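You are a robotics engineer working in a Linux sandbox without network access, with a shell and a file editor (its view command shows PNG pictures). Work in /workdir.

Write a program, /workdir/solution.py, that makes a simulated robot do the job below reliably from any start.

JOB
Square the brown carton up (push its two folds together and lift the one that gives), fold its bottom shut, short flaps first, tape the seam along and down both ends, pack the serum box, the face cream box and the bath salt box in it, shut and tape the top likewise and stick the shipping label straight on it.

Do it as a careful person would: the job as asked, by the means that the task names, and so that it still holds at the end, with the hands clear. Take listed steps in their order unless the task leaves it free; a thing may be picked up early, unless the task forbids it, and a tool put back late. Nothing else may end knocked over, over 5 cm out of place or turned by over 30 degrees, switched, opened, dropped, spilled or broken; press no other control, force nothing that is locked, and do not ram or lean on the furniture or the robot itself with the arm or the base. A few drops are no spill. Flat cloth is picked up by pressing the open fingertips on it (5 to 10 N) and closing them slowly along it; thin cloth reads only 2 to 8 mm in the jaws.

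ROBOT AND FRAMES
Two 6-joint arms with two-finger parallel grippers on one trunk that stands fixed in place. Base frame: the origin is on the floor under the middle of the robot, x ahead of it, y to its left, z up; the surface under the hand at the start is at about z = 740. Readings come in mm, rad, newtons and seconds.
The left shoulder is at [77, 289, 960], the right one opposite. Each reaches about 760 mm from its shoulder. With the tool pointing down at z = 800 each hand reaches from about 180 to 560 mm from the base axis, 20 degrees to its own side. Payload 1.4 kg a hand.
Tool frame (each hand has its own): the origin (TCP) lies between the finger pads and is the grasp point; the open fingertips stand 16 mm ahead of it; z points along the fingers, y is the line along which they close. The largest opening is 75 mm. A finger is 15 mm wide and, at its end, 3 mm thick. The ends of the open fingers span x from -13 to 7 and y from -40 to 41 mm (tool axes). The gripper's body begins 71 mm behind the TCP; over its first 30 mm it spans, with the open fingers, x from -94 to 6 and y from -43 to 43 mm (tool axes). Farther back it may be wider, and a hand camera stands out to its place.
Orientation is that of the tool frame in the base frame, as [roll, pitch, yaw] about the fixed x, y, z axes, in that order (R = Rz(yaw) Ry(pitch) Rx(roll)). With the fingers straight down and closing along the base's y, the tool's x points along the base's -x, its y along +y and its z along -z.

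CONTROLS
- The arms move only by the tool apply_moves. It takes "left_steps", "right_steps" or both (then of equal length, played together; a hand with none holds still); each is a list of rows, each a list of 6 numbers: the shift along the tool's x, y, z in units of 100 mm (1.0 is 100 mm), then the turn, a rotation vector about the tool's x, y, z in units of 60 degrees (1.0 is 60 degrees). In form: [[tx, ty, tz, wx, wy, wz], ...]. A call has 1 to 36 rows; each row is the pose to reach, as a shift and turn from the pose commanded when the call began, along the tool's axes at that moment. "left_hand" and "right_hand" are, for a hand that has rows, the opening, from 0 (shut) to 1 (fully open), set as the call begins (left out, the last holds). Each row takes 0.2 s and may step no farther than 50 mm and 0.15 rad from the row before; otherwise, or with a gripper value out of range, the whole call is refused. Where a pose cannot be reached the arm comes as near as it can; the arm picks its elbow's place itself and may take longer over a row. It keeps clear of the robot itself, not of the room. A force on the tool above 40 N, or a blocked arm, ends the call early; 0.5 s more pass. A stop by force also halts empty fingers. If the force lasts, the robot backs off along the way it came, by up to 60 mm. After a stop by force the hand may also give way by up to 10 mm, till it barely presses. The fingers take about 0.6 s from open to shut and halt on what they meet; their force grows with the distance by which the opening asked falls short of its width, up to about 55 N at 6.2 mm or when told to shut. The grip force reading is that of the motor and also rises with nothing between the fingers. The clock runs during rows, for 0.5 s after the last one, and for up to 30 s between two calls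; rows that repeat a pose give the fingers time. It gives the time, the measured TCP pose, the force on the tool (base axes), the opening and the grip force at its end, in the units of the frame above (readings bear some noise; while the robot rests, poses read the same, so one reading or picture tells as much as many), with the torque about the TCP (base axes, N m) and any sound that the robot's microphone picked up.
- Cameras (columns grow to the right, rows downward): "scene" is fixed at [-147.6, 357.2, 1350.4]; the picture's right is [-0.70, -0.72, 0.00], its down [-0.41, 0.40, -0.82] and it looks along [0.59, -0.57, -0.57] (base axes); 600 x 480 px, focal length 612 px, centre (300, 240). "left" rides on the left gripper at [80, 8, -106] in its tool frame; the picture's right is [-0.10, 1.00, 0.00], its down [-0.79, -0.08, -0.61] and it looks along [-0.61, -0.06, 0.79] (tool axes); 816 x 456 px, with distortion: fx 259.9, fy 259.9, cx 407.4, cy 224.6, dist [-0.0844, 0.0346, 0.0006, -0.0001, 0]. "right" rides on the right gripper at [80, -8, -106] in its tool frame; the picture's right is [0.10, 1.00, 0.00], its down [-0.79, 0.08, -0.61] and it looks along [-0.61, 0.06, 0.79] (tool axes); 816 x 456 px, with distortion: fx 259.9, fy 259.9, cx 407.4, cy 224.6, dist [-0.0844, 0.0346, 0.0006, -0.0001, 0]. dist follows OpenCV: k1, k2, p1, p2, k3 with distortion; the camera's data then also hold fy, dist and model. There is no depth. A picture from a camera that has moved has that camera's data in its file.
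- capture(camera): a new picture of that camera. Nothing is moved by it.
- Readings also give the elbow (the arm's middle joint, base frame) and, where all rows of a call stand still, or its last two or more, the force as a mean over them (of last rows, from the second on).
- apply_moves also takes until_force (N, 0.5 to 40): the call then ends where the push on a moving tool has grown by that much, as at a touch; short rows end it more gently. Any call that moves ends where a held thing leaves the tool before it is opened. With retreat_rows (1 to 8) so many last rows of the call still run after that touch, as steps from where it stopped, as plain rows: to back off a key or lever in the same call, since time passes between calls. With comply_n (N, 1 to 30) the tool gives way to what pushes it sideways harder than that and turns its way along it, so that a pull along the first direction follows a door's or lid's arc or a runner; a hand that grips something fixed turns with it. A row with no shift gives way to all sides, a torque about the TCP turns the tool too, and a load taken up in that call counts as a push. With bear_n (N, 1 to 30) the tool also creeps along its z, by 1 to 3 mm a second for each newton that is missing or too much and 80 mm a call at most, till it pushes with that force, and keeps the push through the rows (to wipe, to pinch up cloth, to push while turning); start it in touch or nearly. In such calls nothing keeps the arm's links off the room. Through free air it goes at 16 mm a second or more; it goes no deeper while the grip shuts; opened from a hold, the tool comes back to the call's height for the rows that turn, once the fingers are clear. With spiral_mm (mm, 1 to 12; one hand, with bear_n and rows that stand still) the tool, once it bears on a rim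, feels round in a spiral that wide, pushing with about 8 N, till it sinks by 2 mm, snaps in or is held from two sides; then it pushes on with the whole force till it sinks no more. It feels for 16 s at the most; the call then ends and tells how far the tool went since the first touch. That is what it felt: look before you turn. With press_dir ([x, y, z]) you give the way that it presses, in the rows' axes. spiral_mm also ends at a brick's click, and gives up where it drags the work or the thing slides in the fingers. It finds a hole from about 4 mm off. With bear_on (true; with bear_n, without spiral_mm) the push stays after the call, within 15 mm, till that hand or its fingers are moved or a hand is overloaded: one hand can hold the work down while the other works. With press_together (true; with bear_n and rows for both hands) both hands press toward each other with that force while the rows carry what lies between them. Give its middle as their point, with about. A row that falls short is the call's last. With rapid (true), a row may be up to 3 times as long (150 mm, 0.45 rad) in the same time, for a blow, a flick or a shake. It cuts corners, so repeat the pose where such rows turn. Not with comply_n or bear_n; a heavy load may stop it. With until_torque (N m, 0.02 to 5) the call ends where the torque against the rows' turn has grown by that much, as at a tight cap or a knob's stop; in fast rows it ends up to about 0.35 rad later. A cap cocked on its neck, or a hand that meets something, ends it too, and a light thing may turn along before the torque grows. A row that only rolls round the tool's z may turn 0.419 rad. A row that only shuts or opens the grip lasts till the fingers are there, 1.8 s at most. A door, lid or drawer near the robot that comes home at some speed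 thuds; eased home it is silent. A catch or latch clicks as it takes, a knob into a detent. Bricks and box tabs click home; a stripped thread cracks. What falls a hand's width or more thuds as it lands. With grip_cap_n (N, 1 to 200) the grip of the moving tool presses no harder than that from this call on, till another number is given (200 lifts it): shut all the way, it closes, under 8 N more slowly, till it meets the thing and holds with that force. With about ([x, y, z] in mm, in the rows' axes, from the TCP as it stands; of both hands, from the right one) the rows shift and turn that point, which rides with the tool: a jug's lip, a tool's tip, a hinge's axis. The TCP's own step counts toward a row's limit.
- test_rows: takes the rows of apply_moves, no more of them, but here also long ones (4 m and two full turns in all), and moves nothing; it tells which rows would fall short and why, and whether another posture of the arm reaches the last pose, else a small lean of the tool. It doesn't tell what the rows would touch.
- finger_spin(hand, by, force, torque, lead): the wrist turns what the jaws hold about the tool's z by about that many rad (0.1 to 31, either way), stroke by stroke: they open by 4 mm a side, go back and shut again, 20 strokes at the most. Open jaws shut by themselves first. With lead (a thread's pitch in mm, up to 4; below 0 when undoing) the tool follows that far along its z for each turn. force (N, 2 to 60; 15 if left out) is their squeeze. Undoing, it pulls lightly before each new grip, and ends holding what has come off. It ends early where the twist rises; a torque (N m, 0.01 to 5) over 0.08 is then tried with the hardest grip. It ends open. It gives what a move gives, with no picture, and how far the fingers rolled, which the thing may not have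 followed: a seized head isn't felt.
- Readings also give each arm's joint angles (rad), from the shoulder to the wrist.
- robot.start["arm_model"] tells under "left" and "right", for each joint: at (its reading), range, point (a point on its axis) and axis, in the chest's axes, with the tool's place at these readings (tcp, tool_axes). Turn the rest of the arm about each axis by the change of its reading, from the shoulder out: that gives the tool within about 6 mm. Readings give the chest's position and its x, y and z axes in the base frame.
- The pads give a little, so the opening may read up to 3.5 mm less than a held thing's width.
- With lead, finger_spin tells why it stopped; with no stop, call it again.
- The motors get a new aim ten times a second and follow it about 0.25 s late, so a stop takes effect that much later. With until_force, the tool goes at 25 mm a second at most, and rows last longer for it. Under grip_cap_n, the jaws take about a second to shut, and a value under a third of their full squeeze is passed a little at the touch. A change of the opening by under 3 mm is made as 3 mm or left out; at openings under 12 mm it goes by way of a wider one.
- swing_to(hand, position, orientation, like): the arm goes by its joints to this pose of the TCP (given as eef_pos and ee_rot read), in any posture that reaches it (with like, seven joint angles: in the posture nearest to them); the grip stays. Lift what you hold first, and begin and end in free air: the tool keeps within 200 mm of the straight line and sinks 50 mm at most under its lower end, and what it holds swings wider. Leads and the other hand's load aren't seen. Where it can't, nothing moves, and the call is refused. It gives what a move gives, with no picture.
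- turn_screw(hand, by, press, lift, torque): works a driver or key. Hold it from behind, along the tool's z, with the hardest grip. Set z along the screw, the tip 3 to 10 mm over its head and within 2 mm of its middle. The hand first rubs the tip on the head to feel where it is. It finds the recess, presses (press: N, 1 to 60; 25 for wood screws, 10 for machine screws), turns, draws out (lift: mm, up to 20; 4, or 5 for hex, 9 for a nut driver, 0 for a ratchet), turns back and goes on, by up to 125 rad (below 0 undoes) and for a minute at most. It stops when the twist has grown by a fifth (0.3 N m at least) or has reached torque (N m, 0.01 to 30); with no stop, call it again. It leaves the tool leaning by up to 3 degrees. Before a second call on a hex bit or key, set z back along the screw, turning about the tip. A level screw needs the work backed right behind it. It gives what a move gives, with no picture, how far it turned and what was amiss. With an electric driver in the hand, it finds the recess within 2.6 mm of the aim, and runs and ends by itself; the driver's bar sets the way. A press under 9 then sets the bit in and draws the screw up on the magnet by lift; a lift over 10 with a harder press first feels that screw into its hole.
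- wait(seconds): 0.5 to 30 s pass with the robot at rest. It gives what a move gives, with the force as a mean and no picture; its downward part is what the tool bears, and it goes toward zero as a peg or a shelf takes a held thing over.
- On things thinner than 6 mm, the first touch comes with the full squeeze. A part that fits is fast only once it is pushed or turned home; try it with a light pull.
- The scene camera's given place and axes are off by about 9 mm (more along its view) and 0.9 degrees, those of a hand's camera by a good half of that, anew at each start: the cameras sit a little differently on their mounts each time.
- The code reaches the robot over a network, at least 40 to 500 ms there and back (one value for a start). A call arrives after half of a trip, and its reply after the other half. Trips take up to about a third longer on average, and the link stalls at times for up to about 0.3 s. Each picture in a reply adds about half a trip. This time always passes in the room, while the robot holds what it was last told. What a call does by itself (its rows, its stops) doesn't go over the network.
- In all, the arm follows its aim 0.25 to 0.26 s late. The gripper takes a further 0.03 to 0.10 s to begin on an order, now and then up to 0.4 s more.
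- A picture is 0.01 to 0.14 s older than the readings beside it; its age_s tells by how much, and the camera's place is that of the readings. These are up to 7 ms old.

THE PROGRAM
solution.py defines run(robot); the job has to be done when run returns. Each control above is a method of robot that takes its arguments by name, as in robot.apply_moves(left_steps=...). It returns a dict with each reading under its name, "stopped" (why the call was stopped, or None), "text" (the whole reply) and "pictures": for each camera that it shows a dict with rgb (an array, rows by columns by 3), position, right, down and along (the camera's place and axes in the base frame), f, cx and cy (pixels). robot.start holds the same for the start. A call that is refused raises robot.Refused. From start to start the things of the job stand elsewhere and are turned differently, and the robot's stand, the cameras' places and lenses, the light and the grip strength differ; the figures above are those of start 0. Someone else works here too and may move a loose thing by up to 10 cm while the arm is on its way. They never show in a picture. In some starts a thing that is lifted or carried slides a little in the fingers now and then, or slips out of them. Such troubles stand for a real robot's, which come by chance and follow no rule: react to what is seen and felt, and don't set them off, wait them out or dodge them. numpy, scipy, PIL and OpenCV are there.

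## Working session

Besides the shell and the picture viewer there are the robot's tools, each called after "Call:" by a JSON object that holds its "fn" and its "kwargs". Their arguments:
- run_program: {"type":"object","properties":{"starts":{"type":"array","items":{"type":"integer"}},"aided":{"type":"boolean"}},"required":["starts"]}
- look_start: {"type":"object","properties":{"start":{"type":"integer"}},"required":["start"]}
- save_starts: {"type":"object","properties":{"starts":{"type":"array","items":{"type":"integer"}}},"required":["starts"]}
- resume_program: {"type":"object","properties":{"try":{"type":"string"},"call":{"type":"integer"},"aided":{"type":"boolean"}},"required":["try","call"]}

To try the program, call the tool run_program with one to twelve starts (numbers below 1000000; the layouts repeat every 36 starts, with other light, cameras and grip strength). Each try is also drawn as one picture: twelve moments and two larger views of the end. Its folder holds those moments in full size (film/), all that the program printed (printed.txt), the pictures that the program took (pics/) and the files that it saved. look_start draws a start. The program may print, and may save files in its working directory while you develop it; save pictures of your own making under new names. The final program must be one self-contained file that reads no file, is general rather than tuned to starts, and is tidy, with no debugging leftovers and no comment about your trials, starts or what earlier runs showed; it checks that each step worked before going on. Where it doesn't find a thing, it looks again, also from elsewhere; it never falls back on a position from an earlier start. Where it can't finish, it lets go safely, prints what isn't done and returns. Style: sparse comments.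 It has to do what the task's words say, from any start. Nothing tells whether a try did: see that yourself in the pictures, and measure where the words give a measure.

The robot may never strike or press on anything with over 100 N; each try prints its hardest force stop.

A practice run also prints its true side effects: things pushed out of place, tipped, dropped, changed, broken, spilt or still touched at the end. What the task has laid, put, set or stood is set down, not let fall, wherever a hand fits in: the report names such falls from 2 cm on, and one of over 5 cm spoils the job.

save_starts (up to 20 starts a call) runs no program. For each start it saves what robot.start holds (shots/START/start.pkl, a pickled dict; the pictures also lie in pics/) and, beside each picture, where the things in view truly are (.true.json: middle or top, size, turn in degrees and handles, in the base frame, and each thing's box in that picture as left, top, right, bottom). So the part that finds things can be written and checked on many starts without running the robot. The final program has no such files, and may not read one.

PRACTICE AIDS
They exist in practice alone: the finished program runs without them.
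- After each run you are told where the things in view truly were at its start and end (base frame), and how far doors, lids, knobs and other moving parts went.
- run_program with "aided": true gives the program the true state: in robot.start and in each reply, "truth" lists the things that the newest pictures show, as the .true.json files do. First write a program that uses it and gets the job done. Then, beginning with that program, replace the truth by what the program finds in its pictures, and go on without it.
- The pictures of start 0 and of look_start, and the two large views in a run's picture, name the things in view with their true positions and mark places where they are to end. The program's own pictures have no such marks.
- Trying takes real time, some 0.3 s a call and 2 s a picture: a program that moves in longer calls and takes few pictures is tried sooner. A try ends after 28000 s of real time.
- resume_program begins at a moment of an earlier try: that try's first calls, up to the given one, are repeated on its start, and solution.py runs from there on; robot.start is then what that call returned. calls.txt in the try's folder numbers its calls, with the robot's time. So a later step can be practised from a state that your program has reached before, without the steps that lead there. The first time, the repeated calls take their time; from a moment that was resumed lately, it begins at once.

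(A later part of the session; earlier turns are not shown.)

```bash
cd /workdir; ls runs | tail -15; wc -l lib/*.py; for s in 4 23 8 3 7 30 9 5 11 0 17 32; do echo "#### $s"; grep -nE "=====|RETRY|failed|MOVED|AGAIN|not done" runs/092_start$s/log.txt | cut -c1-200; done
```

```text
091_start7
091_start8
091_start9
092_start0
092_start11
092_start17
092_start23
092_start3
092_start30
092_start32
092_start4
092_start5
092_start7
092_start8
092_start9
   210 lib/a_geom.py
   197 lib/b2_cam.py
   255 lib/b3_find.py
   169 lib/b4_carton.py
   191 lib/b5_look.py
   351 lib/b_motion.py
   165 lib/c_flaps.py
   229 lib/d_tape.py
   140 lib/dev.py
   111 lib/f_turn.py
   165 lib/g_pack.py
   213 lib/h_square.py
    79 lib/i_label.py
    52 lib/j_job.py
  2527 total
#### 4
1:[0] t=0 real=0 cpu=1    ===== finding the things
10:[28] t=36.0 real=238 cpu=35    ===== squaring the carton up
59:[101] t=220.3 real=738 cpu=44    ===== folding its bottom shut
88:[153] t=341.4 real=1089 cpu=51    ===== taping its bottom
96:    RETRY stopped in row 3 (left hand): the arm was blocked (hand on something outside); the commanded pose is now the measured one
108:    RETRY stopped in row 3 (left hand): the arm was blocked (hand on something outside); the commanded pose is now the measured one
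126:    RETRY stopped in row 3 (left hand): the arm was blocked (hand on something outside); the commanded pose is now the measured one
138:    RETRY stopped in row 3 (left hand): the arm was blocked (hand on something outside); the commanded pose is now the measured one
143:taping its bottom failed: it did not work in several tries
144:[256] t=525.8 real=1690 cpu=73    ===== letting go
145:[259] t=535.1 real=1705 cpu=73    ===== setting the box down
146:[259] t=535.1 real=1705 cpu=73    ===== laying the tape gun down
147:[259] t=535.1 real=1705 cpu=73    ===== putting the tape gun back
152:    RETRY stopped in row 5 (right hand): the held thing left the tool; the commanded pose is now the measured one
159:[284] t=576.1 real=1816 cpu=74    ===== clearing the hands
160:not done: taping its bottom, turning it upright, packing the boxes, folding its top shut, taping its top, sticking the label on
#### 23
1:[0] t=0 real=0 cpu=1    ===== finding the things
10:[28] t=35.9 real=220 cpu=33    ===== squaring the carton up
57:    RETRY stopped in row 2 (right hand): the force on the tool passed its limit at 40 N (the readings are from after the stop); the commanded pose is now the measured one
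61:[105] t=227.7 real=740 cpu=43    ===== folding its bottom shut
90:[156] t=349.5 real=1096 cpu=54    ===== taping its bottom
98:    RETRY stopped in row 3 (left hand): the arm was blocked (hand on something outside); the commanded pose is now the measured one
110:    RETRY stopped in row 3 (left hand): the arm was blocked (hand on something outside); the commanded pose is now the measured one
122:    RETRY stopped in row 3 (left hand): the arm was blocked (hand on something outside); the commanded pose is now the measured one
134:    RETRY stopped in row 3 (left hand): the arm was blocked (hand on something outside); the commanded pose is now the measured one
139:taping its bottom failed: it did not work in several tries
140:[250] t=544.8 real=1716 cpu=75    ===== letting go
141:[253] t=554.6 real=1736 cpu=76    ===== setting the box down
142:[253] t=554.6 real=1736 cpu=76    ===== laying the tape gun down
143:[253] t=554.6 real=1736 cpu=76    ===== putting the tape gun back
148:[264] t=573.4 real=1788 cpu=76    ===== clearing the hands
149:not done: taping its bottom, turning it upright, packing the boxes, folding its top shut, taping its top, sticking the label on
#### 8
1:[0] t=0 real=0 cpu=1    ===== finding the things
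10:[28] t=33.9 real=213 cpu=33    ===== squaring the carton up
51:[90] t=191.1 real=663 cpu=41    ===== folding its bottom shut
82:[142] t=314.6 real=1015 cpu=56    ===== taping its bottom
84:    RETRY stopped in row 14 (right hand): the arm was blocked; the commanded pose is now the measured one
90:    AGAIN stopped in row 4 (right hand): the arm was blocked; the commanded pose is now the measured one
99:    RETRY stopped in row 2 (right hand): the arm was blocked; the commanded pose is now the measured one
110:    RETRY stopped in row 3 (right hand): the arm was blocked; the commanded pose is now the measured one
118:    RETRY stopped in row 34 (right hand): the arm was blocked (forearm on something outside); the commanded pose is now the measured one
125:taping its bottom failed: it did not work in several tries
126:[196] t=408.0 real=1244 cpu=66    ===== letting go
127:[199] t=413.9 real=1257 cpu=66    ===== setting the box down
128:[199] t=413.9 real=1257 cpu=66    ===== laying the tape gun down
129:[199] t=413.9 real=1257 cpu=66    ===== putting the tape gun back
134:[210] t=431.9 real=1312 cpu=66    ===== clearing the hands
135:not done: taping its bottom, turning it upright, packing the boxes, folding its top shut, taping its top, sticking the label on
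#### 3
1:[0] t=0 real=0 cpu=1    ===== finding the things
10:[28] t=39.1 real=217 cpu=33    ===== squaring the carton up
53:[88] t=213.0 real=697 cpu=45    ===== folding its bottom shut
81:[135] t=338.1 real=1056 cpu=54    ===== taping its bottom
89:    RETRY stopped in row 3 (left hand): the arm was blocked (hand on something outside); the commanded pose is now the measured one
101:    RETRY stopped in row 3 (left hand): the arm was blocked (hand on something outside); the commanded pose is now the measured one
128:[213] t=519.6 real=1665 cpu=63    ===== turning it upright
139:    RETRY the hand cannot get there
144:    RETRY the hand cannot get there
149:    RETRY the hand cannot get there
154:    RETRY the hand cannot get there
158:turning it upright failed: it did not work in several tries
159:[247] t=574.2 real=1827 cpu=70    ===== letting go
160:[250] t=580.5 real=1841 cpu=70    ===== setting the box down
161:[250] t=580.5 real=1841 cpu=70    ===== laying the tape gun down
162:[250] t=580.5 real=1841 cpu=70    ===== putting the tape gun back
167:[261] t=599.2 real=1904 cpu=70    ===== clearing the hands
168:not done: turning it upright, packing the boxes, folding its top shut, taping its top, sticking the label on
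#### 7
1:[0] t=0 real=0 cpu=1    ===== finding the things
10:[28] t=32.6 real=144 cpu=32    ===== squaring the carton up
26:    RETRY the hand cannot get there
32:    RETRY the hand cannot get there
38:    RETRY the hand cannot get there
44:    RETRY the hand cannot get there
48:squaring the carton up failed: it did not work in several tries
49:[73] t=125.9 real=398 cpu=40    ===== letting go
50:[76] t=131.2 real=408 cpu=40    ===== setting the box down
51:[76] t=131.2 real=408 cpu=40    ===== laying the tape gun down
52:[76] t=131.2 real=408 cpu=40    ===== putting the tape gun back
57:[87] t=147.4 real=459 cpu=41    ===== clearing the hands
58:not done: squaring the carton up, folding its bottom shut, taping its bottom, turning it upright, packing the boxes, folding its top shut, taping its top, sticking the label on
#### 30
1:[0] t=0 real=0 cpu=0    ===== finding the things
10:[28] t=32.9 real=162 cpu=32    ===== squaring the carton up
58:squaring the carton up failed: the carton is not to be seen
59:[94] t=197.1 real=691 cpu=63    ===== letting go
60:[97] t=212.6 real=744 cpu=63    ===== setting the box down
61:[97] t=212.6 real=744 cpu=63    ===== laying the tape gun down
62:[97] t=212.6 real=744 cpu=63    ===== putting the tape gun back
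67:[108] t=230.3 real=803 cpu=63    ===== clearing the hands
68:not done: squaring the carton up, folding its bottom shut, taping its bottom, turning it upright, packing the boxes, folding its top shut, taping its top, sticking the label on
#### 9
1:[0] t=0 real=0 cpu=1    ===== finding the things
10:[28] t=38.9 real=234 cpu=34    ===== squaring the carton up
64:[107] t=230.5 real=783 cpu=47    ===== folding its bottom shut
79:    RETRY a pose is out of reach
97:[165] t=366.1 real=1180 cpu=59    ===== taping its bottom
107:    RETRY the carton is not where the roller meets it
134:[221] t=508.4 real=1700 cpu=66    ===== turning it upright
151:[241] t=553.8 real=1842 cpu=70    ===== packing the boxes
203:[331] t=772.4 real=2506 cpu=81    ===== folding its top shut
212:    RETRY a pose is out of reach
223:    RETRY a pose is out of reach
231:    RETRY a pose is out of reach
242:[393] t=916.6 real=2946 cpu=92    ===== taping its top
264:[425] t=995.9 real=3308 cpu=94    ===== sticking the label on
270:    RETRY a pose is out of reach
283:    RETRY a pose is out of reach
297:    RETRY a pose is out of reach
305:sticking the label on failed: it did not work in several tries
306:[478] t=1092.9 real=3534 cpu=99    ===== letting go
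307:[481] t=1098.7 real=3547 cpu=99    ===== setting the box down
308:[481] t=1098.7 real=3547 cpu=99    ===== laying the tape gun down
309:[481] t=1098.7 real=3547 cpu=99    ===== putting the tape gun back
314:[492] t=1117.3 real=3614 cpu=99    ===== clearing the hands
315:not done: sticking the label on
#### 5
1:[0] t=0 real=0 cpu=1    ===== finding the things
10:[28] t=39.7 real=223 cpu=34    ===== squaring the carton up
47:[81] t=193.7 real=678 cpu=54    ===== folding its bottom shut
78:[135] t=345.8 real=1117 cpu=73    ===== taping its bottom
88:    RETRY the carton is not where the roller meets it
115:[191] t=484.3 real=1648 cpu=80    ===== turning it upright
132:[211] t=530.8 real=1786 cpu=87    ===== packing the boxes
196:[320] t=787.2 real=2537 cpu=103    ===== folding its top shut
208:    RETRY a pose is out of reach
222:    RETRY a pose is out of reach
236:    RETRY a pose is out of reach
247:[407] t=983.2 real=3157 cpu=121    ===== taping its top
270:[439] t=1069.7 real=3512 cpu=124    ===== sticking the label on
282:[460] t=1125.8 real=3697 cpu=126    ===== setting the box down
283:[460] t=1125.8 real=3697 cpu=126    ===== laying the tape gun down
284:[460] t=1125.8 real=3697 cpu=126    ===== putting the tape gun back
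289:[471] t=1143.8 real=3746 cpu=126    ===== clearing the hands
#### 11
1:[0] t=0 real=0 cpu=1    ===== finding the things
10:[28] t=34.9 real=239 cpu=34    ===== squaring the carton up
59:[100] t=229.7 real=772 cpu=53    ===== folding its bottom shut
87:[148] t=350.8 real=1114 cpu=60    ===== taping its bottom
110:[180] t=427.5 real=1418 cpu=63    ===== turning it upright
130:[204] t=479.0 real=1568 cpu=68    ===== packing the boxes
178:[284] t=652.0 real=2080 cpu=78    ===== folding its top shut
190:    RETRY a pose is out of reach
198:    RETRY a pose is out of reach
209:[335] t=758.6 real=2442 cpu=85    ===== taping its top
232:[367] t=834.4 real=2718 cpu=87    ===== sticking the label on
244:[388] t=886.4 real=2889 cpu=89    ===== setting the box down
245:[388] t=886.4 real=2889 cpu=89    ===== laying the tape gun down
246:[388] t=886.4 real=2889 cpu=89    ===== putting the tape gun back
251:[399] t=906.1 real=2938 cpu=90    ===== clearing the hands
#### 0
1:[0] t=0 real=0 cpu=1    ===== finding the things
10:[28] t=31.1 real=220 cpu=34    ===== squaring the carton up
24:    RETRY stopped in row 1 (right hand): the held thing left the tool; the commanded pose is now the measured one
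60:[104] t=219.7 real=739 cpu=45    ===== folding its bottom shut
81:    AGAIN stopped in row 10 (right hand): the arm was blocked; the commanded pose is now the measured one
99:[170] t=368.9 real=1165 cpu=67    ===== taping its bottom
107:    RETRY stopped in row 3 (left hand): the arm was blocked (hand on something outside); the commanded pose is now the measured one
119:    RETRY stopped in row 3 (left hand): the arm was blocked (hand on something outside); the commanded pose is now the measured one
131:    RETRY stopped in row 3 (left hand): the arm was blocked (hand on something outside); the commanded pose is now the measured one
163:[282] t=594.6 real=1940 cpu=94    ===== turning it upright
180:[302] t=640.9 real=2083 cpu=98    ===== packing the boxes
204:    RETRY stopped in row 1 (right hand): the held thing left the tool; the commanded pose is now the measured one
240:[401] t=846.1 real=2641 cpu=112    ===== folding its top shut
263:[440] t=933.8 real=2949 cpu=117    ===== taping its top
286:[472] t=1006.7 real=3274 cpu=120    ===== sticking the label on
298:[493] t=1054.5 real=3406 cpu=121    ===== setting the box down
299:[493] t=1054.5 real=3406 cpu=121    ===== laying the tape gun down
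300:[493] t=1054.5 real=3406 cpu=121    ===== putting the tape gun back
305:[504] t=1070.9 real=3458 cpu=122    ===== clearing the hands
#### 17
1:[0] t=0 real=0 cpu=0    ===== finding the things
10:[28] t=38.6 real=218 cpu=33    ===== squaring the carton up
37:[69] t=175.9 real=584 cpu=40    ===== folding its bottom shut
68:[121] t=309.8 real=962 cpu=52    ===== taping its bottom
72:    RETRY stopped in row 5 (right hand): the held thing left the tool; the commanded pose is now the measured one
86:    RETRY stopped in row 3 (left hand): the arm was blocked (hand on something outside); the commanded pose is now the measured one
98:    RETRY stopped in row 3 (left hand): the arm was blocked (hand on something outside); the commanded pose is now the measured one
125:[218] t=532.1 real=1651 cpu=63    ===== turning it upright
145:[242] t=589.9 real=1826 cpu=69    ===== packing the boxes
227:[378] t=900.8 real=2688 cpu=87    ===== folding its top shut
249:[414] t=994.7 real=3010 cpu=93    ===== taping its top
258:    RETRY stopped in row 5 (right hand): the held thing left the tool; the commanded pose is now the measured one
266:    RETRY stopped in row 20 (right hand): the arm was blocked; the commanded pose is now the measured one
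299:[490] t=1156.9 real=3626 cpu=102    ===== sticking the label on
311:[511] t=1213.1 real=3776 cpu=104    ===== setting the box down
312:[511] t=1213.1 real=3776 cpu=104    ===== laying the tape gun down
313:[511] t=1213.1 real=3776 cpu=104    ===== putting the tape gun back
318:[522] t=1234.8 real=3844 cpu=104    ===== clearing the hands
#### 32
1:[0] t=0 real=0 cpu=1    ===== finding the things
10:[28] t=30.9 real=223 cpu=35    ===== squaring the carton up
24:    RETRY stopped in row 1 (left hand): the held thing left the tool; the commanded pose is now the measured one
33:    RETRY stopped in row 1 (left hand): the held thing left the tool; the commanded pose is now the measured one
75:    RETRY stopped in row 2 (right hand): the force on the tool passed its limit at 40 N (the readings are from after the stop); the commanded pose is now the measured one
79:[137] t=259.1 real=832 cpu=48    ===== folding its bottom shut
112:[191] t=380.9 real=1209 cpu=63    ===== taping its bottom
120:    RETRY stopped in row 3 (left hand): the arm was blocked (hand on something outside); the commanded pose is now the measured one
147:[247] t=494.5 real=1635 cpu=69    ===== turning it upright
164:[267] t=534.0 real=1753 cpu=73    ===== packing the boxes
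295:[477] t=954.3 real=2961 cpu=108    ===== folding its top shut
320:[517] t=1045.4 real=3288 cpu=121    ===== taping its top
343:[549] t=1117.3 real=3603 cpu=124    ===== sticking the label on
355:[570] t=1167.3 real=3740 cpu=125    ===== setting the box down
356:[570] t=1167.3 real=3740 cpu=125    ===== laying the tape gun down
357:[570] t=1167.3 real=3740 cpu=125    ===== putting the tape gun back
362:[581] t=1182.9 real=3786 cpu=126    ===== clearing the hands
```

```bash
cd /workdir; cat lib/a_geom.py lib/b_motion.py
```

```text
import contextlib
import copy
import itertools
import re

import cv2
import numpy as np
from scipy.optimize import least_squares
from scipy.spatial.transform import Rotation

HANDS = ("left", "right")
OTHER = {"left": "right", "right": "left"}
SIDE = {"left": 1.0, "right": -1.0}
X, Y, Z = np.eye(3)
TABLE = 740.0


# ---------------------------------------------------------------- geometry

def unit(v):
    v = np.asarray(v, float)
    return v / np.linalg.norm(v, axis=-1, keepdims=True)


def dot(a, b):
    return (a * b).sum(-1)


def rot(axis, deg):
    v = unit(axis) * np.radians(np.asarray(deg, float))[..., None]
    return Rotation.from_rotvec(v.reshape(-1, 3)).as_matrix().reshape(v.shape[:-1] + (3, 3))


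def rotvec(R):
    return Rotation.from_matrix(R.reshape(-1, 3, 3)).as_rotvec().reshape(R.shape[:-1])


def pose(p=(0, 0, 0), R=np.eye(3)):
    p, R = np.asarray(p, float), np.asarray(R, float)
    T = np.zeros(np.broadcast_shapes(p.shape[:-1], R.shape[:-2]) + (4, 4))
    T[..., :3, :3], T[..., :3, 3], T[..., 3, 3] = R, p, 1.0
    return T


def inv(T):
    return np.linalg.inv(T)


def put(T, pts):
    return np.asarray(pts, float) @ T[:3, :3].T + T[:3, 3]


def spun(R, v):
    return (R[..., :3, :3] @ np.asarray(v, float)[..., None])[..., 0]


def frame(z, x):
    """Axes with the given z, and x as near to the given one as can be."""
    z = unit(z)
    x = unit(x - z * dot(np.asarray(x, float), z)[..., None])
    z = np.broadcast_to(z, x.shape)
    return np.stack([x, np.cross(z, x), z], -1)


def heading(deg):
    a = np.radians(deg)
    return np.stack([np.cos(a), np.sin(a), 0.0 * a], -1)


def bearing(v):
    return float(np.degrees(np.arctan2(v[1], v[0])))


def wrap(deg, period=360.0):
    return (deg + period / 2) % period - period / 2


def grid_of(*axes):
    return np.array(list(itertools.product(*axes)), float)


def shifted(T, d):
    return pose(T[..., :3, 3] + d, T[..., :3, :3])


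def blend(A, B, s):
    R = A[:3, :3] @ Rotation.from_rotvec(s * rotvec(A[:3, :3].T @ B[:3, :3])).as_matrix()
    return pose(A[:3, 3] + s * (B[:3, 3] - A[:3, 3]), R)


def apart(A, B):
    """Distance and angle between poses."""
    cos = ((A[..., :3, :3] * B[..., :3, :3]).sum((-1, -2)) - 1) / 2
    return np.linalg.norm(B[..., :3, 3] - A[..., :3, 3], axis=-1), np.arccos(np.clip(cos, -1, 1))


def orientations(axis, upto, step=12, rolls=20):
    """Tool orientations whose fingers lie within upto degrees of axis."""
    F = frame(axis, np.array([-1.0, 0.013, -0.7]))
    zs = [F[:, 2]]
    for t in np.radians(np.arange(step, upto + 1, step)):
        a = np.linspace(0, 2 * np.pi, max(4, int(2 * np.pi * np.sin(t) / np.radians(step))), endpoint=False)
        zs += list(np.c_[np.sin(t) * np.cos(a), np.sin(t) * np.sin(a), np.full(len(a), np.cos(t))] @ F.T)
    return (frame(np.array(zs), F[:, 0] + 0.01)[:, None] @ rot(Z, np.arange(0, 360, rolls))).reshape(-1, 3, 3)


# ---------------------------------------------------------------- the arm

Q_LO = np.array([-2.583, -1.536, 0.035, -1.536, 0.035, -2.059])
Q_HI = np.array([3.019, 2.059, 3.054, 1.536, 3.107, 2.059])
UPPER, FORE, FORE_BEND = 264.0, float(np.hypot(245.0, 60.0)), float(np.arctan2(60.0, 245.0))
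WRIST, HAND_LEN, HAND_OFF = 74.0, 166.3, 44.0
TIP = np.array([1.0, 0.0, 16.0])
TIP_CORNERS = np.array([[x, y, 16.0] for x in (7, -5) for y in (2, -2)])


def root(hand):
    return np.array([60.0, 300.0 * SIDE[hand], 960.0])


def nominal_mount(hand):
    return pose([79.5, 7.7 * SIDE[hand], -106.0], frame([-0.6092, -0.0597 * SIDE[hand], 0.7908], [-0.0975 * SIDE[hand], 0.9952, 0.0]))


def links(hand, q):
    """Points on the six joint axes, the axes, and the tool's pose."""
    s = SIDE[hand]
    q1, q2, q3, q4, q5, q6 = (np.asarray(q)[..., i, None] for i in range(6))
    e = np.cos(q1) * X - s * np.sin(q1) * Y
    n = np.cos(q1) * Y + s * np.sin(q1) * X
    along = lambda a: np.sin(a) * e + np.cos(a) * Z
    shoulder = root(hand) + 20.0 * e
    elbow = shoulder + UPPER * along(q2)
    wrist = elbow + FORE * along(q2 + q3 - FORE_BEND)
    d = along(q2 + q3 + q4)
    centre = wrist + WRIST * d
    b = s * (q5 - np.pi / 2)
    z, y0 = np.cos(b) * d + np.sin(b) * n, np.cos(b) * n - np.sin(b) * d
    k = np.cross(n, d)
    x = np.cos(q6) * k - s * np.sin(q6) * y0
    T = pose(centre + HAND_LEN * z + HAND_OFF * x, np.stack([x, np.cross(z, x), z], -1))
    points = np.stack([root(hand) + 0 * e, shoulder, elbow, wrist, centre, centre], -2)
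    return points, np.stack([-s * Z + 0 * e, n, n, n, -s * k, -s * z], -2), T


def fk(hand, q):
    return links(hand, q)[2]


def ik(hand, T):
    """Joint angles for a tool pose, and the reach to spare in units of 100 mm."""
    s = SIDE[hand]
    x, z = T[..., :3, 0], T[..., :3, 2]
    v = T[..., :3, 3] - HAND_LEN * z - HAND_OFF * x - root(hand)
    yaw = np.arctan2(v[..., 1], v[..., 0])
    e, n = heading(np.degrees(yaw)), heading(np.degrees(yaw) + 90)
    b = np.arcsin(np.clip(dot(z, n), -1, 1))
    a4 = np.arctan2(dot(z, e), z[..., 2]) % (2 * np.pi)
    d = np.sin(a4)[..., None] * e + np.cos(a4)[..., None] * Z
    r, h = dot(v, e) - 20.0 - WRIST * np.sin(a4), v[..., 2] - WRIST * np.cos(a4)
    reach = np.hypot(r, h)
    bend = np.arccos(np.clip((reach ** 2 - UPPER ** 2 - FORE ** 2) / (2 * UPPER * FORE), -1, 1))
    q2 = np.arctan2(r, h) - np.arctan2(FORE * np.sin(bend), UPPER + FORE * np.cos(bend))
    q3 = bend + FORE_BEND
    y0 = np.cos(b)[..., None] * n - np.sin(b)[..., None] * d
    roll = np.arctan2(dot(x, y0), dot(x, np.cross(y0, z)))
    return np.stack([-s * yaw, q2, q3, a4 - q2 - q3, np.pi / 2 + s * b, -s * roll], -1), (UPPER + FORE - 4.0 - reach) / 100.0


def hand_balls(opening):
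    """Spheres (x, y, z, radius) round the hand in its tool frame; the first four are the fingertips."""
    finger = [(7, 2, 16), (-5, 2, 16), (7, 6, -10), (-22, 6, -10), (8, 15, -32), (-42, 15, -28), (-66, 20, -39),
              (-92, 24, -45), (8, 25, -60), (-42, 25, -60), (-92, 24, -65)]
    balls = [(x, s * (opening / 2 + y), z, 0) for x, y, z in finger for s in (-1, 1)]
    balls += [(x, y, -85, 15) for x in (-8, -44, -80) for y in (-32, 0, 32)]
    balls += [(-44, 0, -120, 36), (-44, 0, -166, 46), (85, 0, -122, 24), (50, 0, -125, 9), (20, 0, -125, 9)]
    return np.array(balls, float)


def box(p, R, half):
    return pose(p, R), np.asarray(half, float)


def corners(T, half, more):
    """Points round a box that is widened by more."""
    return put(T, np.r_[grid_of((-1, 0, 1), (-1, 0, 1), (1,)), grid_of((-1, 1), (-1, 1), (-1,))] * (half + [more, more, 0]))


def box_gap(balls, T, half):
    d = np.abs((balls[..., :3] - T[:3, 3].astype(np.float32)) @ T[:3, :3].astype(np.float32)) - half.astype(np.float32)
    out = np.maximum(d, 0)
    return np.sqrt(np.einsum("...i,...i", out, out)) + np.minimum(np.maximum(np.maximum(d[..., 0], d[..., 1]), d[..., 2]), 0) - balls[..., 3]


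def clearance(balls, boxes):
    gap = np.full(balls.shape[:-2], 200.0)
    for T, half in boxes:
        gap = np.minimum(gap, box_gap(balls, T, half).min(-1))
    return gap


def ball_gap(A, B):
    a, b = A[..., :3] - np.float32([400, 0, 900]), B[..., :3] - np.float32([400, 0, 900])
    d2 = dot(a, a)[..., :, None] + dot(b, b)[..., None, :] - 2 * a @ np.swapaxes(b, -1, -2)
    return (np.sqrt(np.maximum(d2, 0)) - A[..., :, None, 3] - B[..., None, :, 3]).min((-1, -2))


TRUNK = [box([0, 0, z - 200], np.eye(3), [x, 360, 200]) for x, z in ((160, 870), (140, 910))]
TRUNK += [box([60, y, 950], np.eye(3), [75, 60, 60]) for y in (-300, 300)]
TOP = [box([600, 0, TABLE - 50], np.eye(3), [450, 1200, 50])]
from a_geom import *
def trace(*a):  #D
    f = lambda w, i=0: w.arm.hand[0] + ':' + ','.join(f'{k[:4]}{m[i]:.1f}' for k, m in w.margins.items())  #D
    print('   ', *[f(x) if isinstance(x, Ways) else f(*x) if isinstance(x, tuple) and isinstance(x[0], Ways) else np.round(x, 1).tolist() if isinstance(x, (np.ndarray, float, np.floating)) else x for x in a], flush=True)  #D


# ---------------------------------------------------------------- moving

STIFFNESS = np.array([80.0, 80, 80, 10, 10, 10])
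STICTION = np.array([.005, .012, .011, .010, .008, .007])
NO_FORCE = np.zeros(3)


class Failed(Exception):
    pass


class Stopped(Failed):
    pass


class Moved(Failed):
    pass


class Arm:
    """One arm: its calibration, what it was told, and what it holds."""

    def __init__(self, hand):
        self.hand = hand
        self.base, self.offset, self.mount = np.eye(4), np.zeros(6), nominal_mount(hand)
        self.q = self.read = self.command = self.aim = None
        self.opening = self.width = 75.0
        self.push, self.play, self.gripping = NO_FORCE, np.zeros(6), False
        self.wood = np.zeros(3, np.float32)
        self.release()

    def hold(self, balls, weight=0.0, centre=NO_FORCE, lever=NO_FORCE):
        self.held, self.weight, self.centre, self.lever = balls, weight, centre, lever

    def release(self):
        self.hold(np.zeros((0, 4)))

    def tool(self, q):
        return self.base @ fk(self.hand, q + self.offset)

    @property
    def at(self):
        return self.tool(self.q)

    @property
    def goal(self):
        return self.tool(self.aim)

    def solve(self, T):
        """Joint readings for a true tool pose, and their least distance to a limit."""
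        q, spare = ik(self.hand, inv(self.base) @ T)
        q = q - self.offset
        return q, np.minimum(np.minimum(q - Q_LO, Q_HI - q).min(-1), 3 * spare)

    def balls(self, q, opening=None):
        """Spheres round the hand, what it holds and, last of all, five along the forearm."""
        points, _, T = links(self.hand, q + self.offset)
        B = np.r_[hand_balls(self.width if opening is None else opening), self.held]
        k = np.linspace(0, 1, 5)[:, None]
        P = np.concatenate([B[:, :3] @ np.swapaxes(T[..., :3, :3], -1, -2) + T[..., None, :3, 3],
                            points[..., 3:4, :] * (1 - k) + points[..., 2:3, :] * k], -2)
        radii = np.broadcast_to(np.r_[B[:, 3], 46, 38, 38, 45, 55][:, None], P.shape[:-1] + (1,))
        return np.concatenate([put(self.base, P), radii], -1).astype(np.float32)

    def lag(self, q, force):
        """How far the soft joints give under a force of the tool and the weight that it carries."""
        points, axes, T = links(self.hand, q)
        levers = lambda p: np.cross(axes, ((T[..., :3, 3] + spun(T, p))[..., None, :] - points) / 1000)
        return (dot(levers(self.lever), force[..., None, :]) + self.weight * levers(self.centre)[..., 2]) / STIFFNESS

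    def bearable(self, T, force):
        """The force, lessened so that the wrist does not give far enough to count as blocked."""
        q = self.solve(T)[0]
        turn = apart(fk(self.hand, q), fk(self.hand, q + self.lag(q, force)))[1]
        return force * (0.28 / np.maximum(turn, 0.28))[..., None]

    def told(self, T, force):
        """Spheres round the bare arm as it is commanded; by this the robot judges what the arm would meet."""
        q = self.solve(T)[0]
        q = np.clip(q + self.lag(q, force), Q_LO, Q_HI)
        return np.delete(self.balls(q, 26.0), slice(-5 - len(self.held), -5), -2)

    def order(self, q, force):
        self.play = np.clip(self.play + 1.5 * (q - self.aim), -STICTION, STICTION)
        self.aim, self.push = q, force
        return fk(self.hand, np.clip(q + self.play + self.lag(q, force), Q_LO + .01, Q_HI - .01))

    def exerted(self):
        """The force of the tool, by how far the joints trail their command."""
        idle = self.lag(self.q, NO_FORCE)
        J = np.array([self.lag(self.q, e) - idle for e in np.eye(3)]).T
        return np.linalg.lstsq(J, ik(self.hand, self.command)[0] - self.q - self.play - idle, rcond=None)[0]


class Ways:
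    """Candidate tool paths (candidates x keys) of one arm, scored by their worst margin; 1 is ample."""

    def __init__(self, arm, T, opening=0.0, count=600):
        q, room = arm.solve(T)
        keep = np.argsort(-room.min(1))[:max(int((room.min(1) > 0.08).sum()), 10)]
        self.arm, self.T, self.index, self.count = arm, T[keep], keep, count
        self.balls = arm.balls(q[keep], opening)
        self.margins = {"reach": room[keep].min(1) / 0.25, "trunk": (clearance(self.balls[..., :-3, :], TRUNK).min(1) - 2) / 15}
        self.bonus = -0.12 * np.abs(q[keep, 0] - arm.aim).max(-1)

    def clear(self, name, boxes, mm, keys=slice(None), first=0):
        self.margins[name] = clearance(self.balls[:, keys, first:], boxes).min(1) / mm
        return self.prune()

    def slope(self, touched, keys, give=0.0):
        """The fingers have to stand off what their tips touch."""
        far = np.minimum(np.linalg.norm(hand_balls(0)[4:, :3] - TIP, axis=1), 70)
        gaps = [box_gap(self.balls[:, k, 4:4 + len(far)], *b) / far for k, b in zip(keys, touched)]
        self.margins["slope"] = (np.min(gaps, (0, 2)) + give) / 0.25
        return self.prune()

    def pressing(self, force, keys=slice(None)):
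        """The arm has to be able to press with this force."""
        force = self.arm.bearable(self.T[:, keys], force)
        self.margins["trunk"] = np.minimum(self.margins["trunk"], clearance(self.arm.told(self.T[:, keys], force)[..., :-3, :], TRUNK).min(1) / 10)
        strength = np.linalg.norm(force, axis=-1).min(1)
        self.bonus += 0.25 * (strength - strength.max())
        return self.prune()

    def score(self):
        M = np.array(list(self.margins.values()))
        return np.minimum(M.min(0), 1.3) + 0.2 * np.minimum(M, 2).mean(0) + self.bonus

    def prune(self, count=None):
        keep = np.argsort(-self.score())[:count or self.count]
        self.T, self.balls, self.index, self.bonus = self.T[keep], self.balls[keep], self.index[keep], self.bonus[keep]
        self.margins = {k: m[keep] for k, m in self.margins.items()}
        return self

    def margin(self, i=0):
        return np.min([m[i] for m in self.margins.values()], 0)

    def by_group(self, groups, size):
        """The best margin in each group of size candidates."""
        best = np.full(groups, -9.0)
        np.maximum.at(best, self.index // size, self.margin(slice(None)))
        return best

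    def best(self):
        trace('way', self.arm.hand, self)  #D
        if self.margin() < 0:
            raise Failed("the hand cannot get there")
        return list(self.T[0])


def best_pair(a, b, keys=(-1,)):
    """The best two ways of the two arms that keep apart."""
    ia, ib = (np.unique(np.geomspace(1, len(w.T), 36).astype(int) - 1) for w in (a, b))
    A, B = (w.balls[i][:, [min(k, w.T.shape[1] - 1) for k in keys], ::2] for w, i in ((a, ia), (b, ib)))
    gap = np.array([ball_gap(one, B).min(1) for one in A])
    sa, sb = a.score()[ia][:, None], b.score()[ib][None]
    i, j = np.unravel_index(np.argmax(np.minimum(np.minimum(sa, sb), (gap - 15) / 22) + 0.3 * (sa + sb)), gap.shape)
    trace('pair', round(float(gap[i, j])), (a, ia[i]), (b, ib[j]))  #D
    if min(a.margin(ia[i]), b.margin(ib[j]), gap[i, j]) < 0:
        raise Failed("the hands cannot get there")
    return a.T[ia[i]], b.T[ib[j]]


POINTING = orientations(-Z, 96)


def fingertip_paths(points, normals, turns=None, facing=0.15):
    """Poses of shut fingers whose tips touch a surface at the points, in all orientations that face it."""
    R = POINTING[:, None] if turns is None else (turns[:, None] @ POINTING[None, :, None]).reshape(-1, len(points), 3, 3)
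    R = np.broadcast_to(R, (len(R), len(points), 3, 3))
    R = R[(dot(R[..., 2], normals) < -facing).all(1)]
    return touching(points, normals, R)


def touching(points, normals, R):
    tips = TIP_CORNERS @ np.swapaxes(R, -1, -2)
    middle = tips.mean(-2)
    sunk = dot(tips, normals[..., None, :]).min(-1) - dot(middle, normals)
    return pose(points - middle - sunk[..., None] * normals, R)


def resting_pose(hand):
    return pose([300, 380 * SIDE[hand], 980], frame([0.2, 0, -1], -X))


class Mover:
    def __init__(self, robot):
        self.robot, self.heard = robot, ""
        self.arms = {h: Arm(h) for h in HANDS}
        self.left, self.right = self.arms["left"], self.arms["right"]
        self.rng = np.random.default_rng(0)
        self.note(robot.start)
        for arm in self.arms.values():
            arm.command, arm.aim = arm.read, arm.q

    def note(self, reply):
        for h, arm in self.arms.items():
            if h + "_eef_pos" in reply:
                arm.read = pose(reply[h + "_eef_pos"], Rotation.from_euler("xyz", reply[h + "_ee_rot"]).as_matrix())
                arm.q, arm.opening = np.delete(reply[h + "_joint angles"], 2), reply[h + "_opening"]
        return reply

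    def call(self, name, **args):
        return self.note(getattr(self.robot, name)(**args))

    def play(self, paths, grips=None, hold=0, **options):
        """Runs lists of (joint readings, force) as rows."""
        grips = grips or {}
        paths = {h: paths.get(h) or [(self.arms[h].aim, self.arms[h].push)] for h in {*paths, *grips}}
        if not paths:
            return
        count = max(map(len, paths.values())) + hold
        keys = {h: [self.arms[h].order(*p[min(i, len(p) - 1)]) for i in range(count)] for h, p in paths.items()}
        for h, width in grips.items():
            self.arms[h].width, self.arms[h].gripping = width, False
            options[h + "_hand"] = width / 75.0
        rows, resumes = self.rows(keys), 4
        while rows:
            steps = {}
            for h, p in rows.items():
                D = inv(self.arms[h].command) @ np.array(p[:36])
                steps[h + "_steps"] = np.c_[D[:, :3, 3] / 100, rotvec(D[:, :3, :3]) / (np.pi / 3)].tolist()
                self.arms[h].command = p[:36][-1]
            reply = self.call("apply_moves", **steps, **options)
            self.heard += "".join(line for line in reply["text"].splitlines() if line.startswith("heard"))
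            if not reply["stopped"] and "out of reach" not in reply["text"]:
                rows = {h: p[36:] for h, p in rows.items() if p[36:]}
                continue
            # A stop resets the commands of both arms. A hand that only touched a thing may also be said to have lost it.
            lost = re.search(r"row (\d+) \((\w+) hand\): the held thing", reply["stopped"] or "")
            if not (lost and resumes) or self.arms[lost[2]].gripping:
                self.settle()
                raise Stopped(reply["stopped"] or "a pose is out of reach")
            left = {h: p[min(int(lost[1]), len(p)) - 1:] for h, p in rows.items()}
            keys = {h: left.get(h) or [arm.command] * len(next(iter(left.values()))) for h, arm in self.arms.items()}
            self.resync()
            rows, resumes = self.rows({h: [blend(self.arms[h].command, p[0], 0.5)] + p for h, p in keys.items()}), resumes - 1

    def rows(self, keys):
        """The commands that lead through the keys in steps that are allowed."""
        limit = np.array([49.0, 0.148])
        legs = {h: list(zip([self.arms[h].command] + p, p)) for h, p in keys.items()}
        parts = np.max([[np.max(apart(*leg) / limit) for leg in p] for p in legs.values()], 0).astype(int) + 1
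        return {h: [blend(*leg, (j + 1) / n) for leg, n in zip(p, parts) for j in range(n)] for h, p in legs.items()}

    def resync(self):
        """Sets the arms' commands to where they stand."""
        for arm in self.arms.values():
            arm.command = arm.read
            with contextlib.suppress(self.robot.Refused):
                self.call("swing_to", hand=arm.hand, position=arm.read[:3, 3].tolist(), like=np.insert(arm.q, 2, 0.0).tolist(),
                          orientation=Rotation.from_matrix(arm.read[:3, :3]).as_euler("xyz").tolist())

    def settle(self):
        self.resync()
        for arm in self.arms.values():
            arm.aim, arm.push, arm.play = arm.q, NO_FORCE, np.zeros(6)

    def grip(self, hand, force, hold, **goal):
        self.go(grips={hand: 0}, hold=hold, options=dict(grip_cap_n=force), **goal)
        self.arms[hand].gripping = True
        return self.arms[hand].opening

    def ungrip(self, hand, opening, hold, **goal):
        self.go(grips={hand: opening}, hold=hold, options=dict(grip_cap_n=200), **goal)

    def go(self, mm=35.0, rad=0.12, rows=1, grips=None, hold=0, options=None, **goals):
        """Straight moves, in step for both hands, through lists of poses or of (pose, force)."""
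        legs = {}
        for h, G in goals.items():
            G = [g if isinstance(g, tuple) else (g, NO_FORCE) for g in (G if isinstance(G, list) else [G])]
            legs[h] = [(self.arms[h].goal, self.arms[h].push)] + G
        paths = {h: [] for h in legs}
        for i in range(max(map(len, legs.values()), default=1) - 1):
            moving = {h: L[i:i + 2] for h, L in legs.items() if i + 1 < len(L)}
            n = max([rows] + [int(np.ceil(np.max(apart(a[0], b[0]) / np.array([mm, rad])))) for a, b in moving.values()])
            for h, ((A, f), (B, g)) in moving.items():
                for s in np.arange(1, n + 1) / n:
                    paths[h].append((self.arms[h].solve(blend(A, B, s))[0], f + (g - f) * s))
        self.play(paths, grips, hold, **(options or {}))

    def curve(self, arm, goal, boxes, other, opening, margin=25.0):
        """A joint-space curve to goal that keeps off the boxes and the other arm, and how badly it fails to."""
        s = np.linspace(0, 1, 25)[:, None]
        line, bows = arm.aim + s * (goal - arm.aim), np.c_[3 * s * (1 - s) ** 2, 3 * s * s * (1 - s)]

        def gaps(Q):
            B = arm.balls(Q, opening)
            gap = np.minimum(clearance(B, boxes), clearance(B[..., :-3, :], TRUNK) + 6)
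            return B, gap if other is None else np.minimum(gap, ball_gap(B, other) - 35)

        ends, end_gaps = gaps(line[[0, -1]])

        def cost(bend):
            Q = np.clip(line + bows @ bend, np.minimum(Q_LO + .05, line), np.maximum(Q_HI - .05, line))
            Q[..., 2] = np.maximum(Q[..., 2], np.minimum(0.55, line[:, 2]))
            B, gap = gaps(Q)
            away = [np.linalg.norm(B[..., ::6, :3] - e[::6, :3], axis=-1).min(-1) for e in ends]
            need = np.minimum(margin, np.minimum(end_gaps[0] + 0.15 * away[0], end_gaps[1] + 0.15 * away[1]) - 2)
            T = fk(arm.hand, Q)
            mm, rad = apart(T[..., 1:, :, :], T[..., :-1, :, :])
            short = np.maximum(need - gap, 0)
            return np.maximum(mm / 45, rad / 0.14).sum(-1) + short.sum(-1) + 2 * short.max(-1), short.max(-1), Q

        best = [c[0] for c in cost(np.zeros((1, 2, 6)))]
        for attempt in range(4):
            if best[1] < 4 + 2 * attempt:
                break
            mean, spread = np.zeros((2, 6)), np.full((2, 6), 0.3 + 0.15 * attempt)
            for _ in range(7):
                bend = mean + spread * self.rng.standard_normal((40, 2, 6))
                bend[0] = mean
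                total, short, Q = cost(bend)
                elite = np.argsort(total)[:6]
                mean, spread = bend[elite].mean(0), 0.5 * spread + 0.4 * bend[elite].std(0)
                if total[elite[0]] < best[0]:
                    best = [total[elite[0]], short[elite[0]], Q[elite[0]]]
        return best[2], best[1]

    def travel(self, boxes, grips=None, **goals):
        """Free moves round the obstacles, of both hands at once where they can pass each other."""
        grips = grips or {}
        wide = {h: max(arm.width, grips.get(h, 0)) for h, arm in self.arms.items()}
        goal = {h: self.arms[h].solve(T)[0] for h, T in goals.items()}
        shape = lambda h, q: self.arms[h].balls(q, wide[h])
        if len(goal) == 2:
            plan = {h: self.curve(self.arms[h], goal[h], boxes, None, wide[h]) for h in HANDS}
            gap = ball_gap(*(shape(h, plan[h][0]) for h in HANDS))
            if gap.min() < min(58, gap[0] - 2, gap[-1] - 2):
                first = max(HANDS, key=lambda h: ball_gap(shape(h, plan[h][0]), shape(OTHER[h], self.arms[OTHER[h]].aim)).min())
                for h in (first, OTHER[first]):
                    self.travel(boxes, {k: v for k, v in grips.items() if k == h}, **{h: goals[h]})
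                return
        else:
            plan = {h: self.curve(self.arms[h], goal[h], boxes, shape(OTHER[h], self.arms[OTHER[h]].aim), wide[h]) for h in goal}
        if max(short for _, short in plan.values()) > 18:
            raise Failed("no free way for the arm")
        steps = [apart(T[1:], T[:-1]) for T in (fk(h, Q) for h, (Q, _) in plan.items())]
        time = np.r_[0, np.cumsum(np.max([np.maximum(mm / 45, rad / 0.135) for mm, rad in steps], 0) + 1e-6)]
        when = np.linspace(0, time[-1], int(time[-1]) + 2)[1:]
        paths = {h: [(q, NO_FORCE) for q in np.array([np.interp(when, time, c) for c in Q.T]).T] for h, (Q, _) in plan.items()}
        # Fingers that may still be round something shut only when they are away.
        late = {h: g for h, g in grips.items() if g < self.arms[h].width and clearance(self.arms[h].balls(self.arms[h].q)[:4], boxes) < 8}
        self.play(paths, {h: g for h, g in grips.items() if h not in late})
        self.play({}, late, 2)
```

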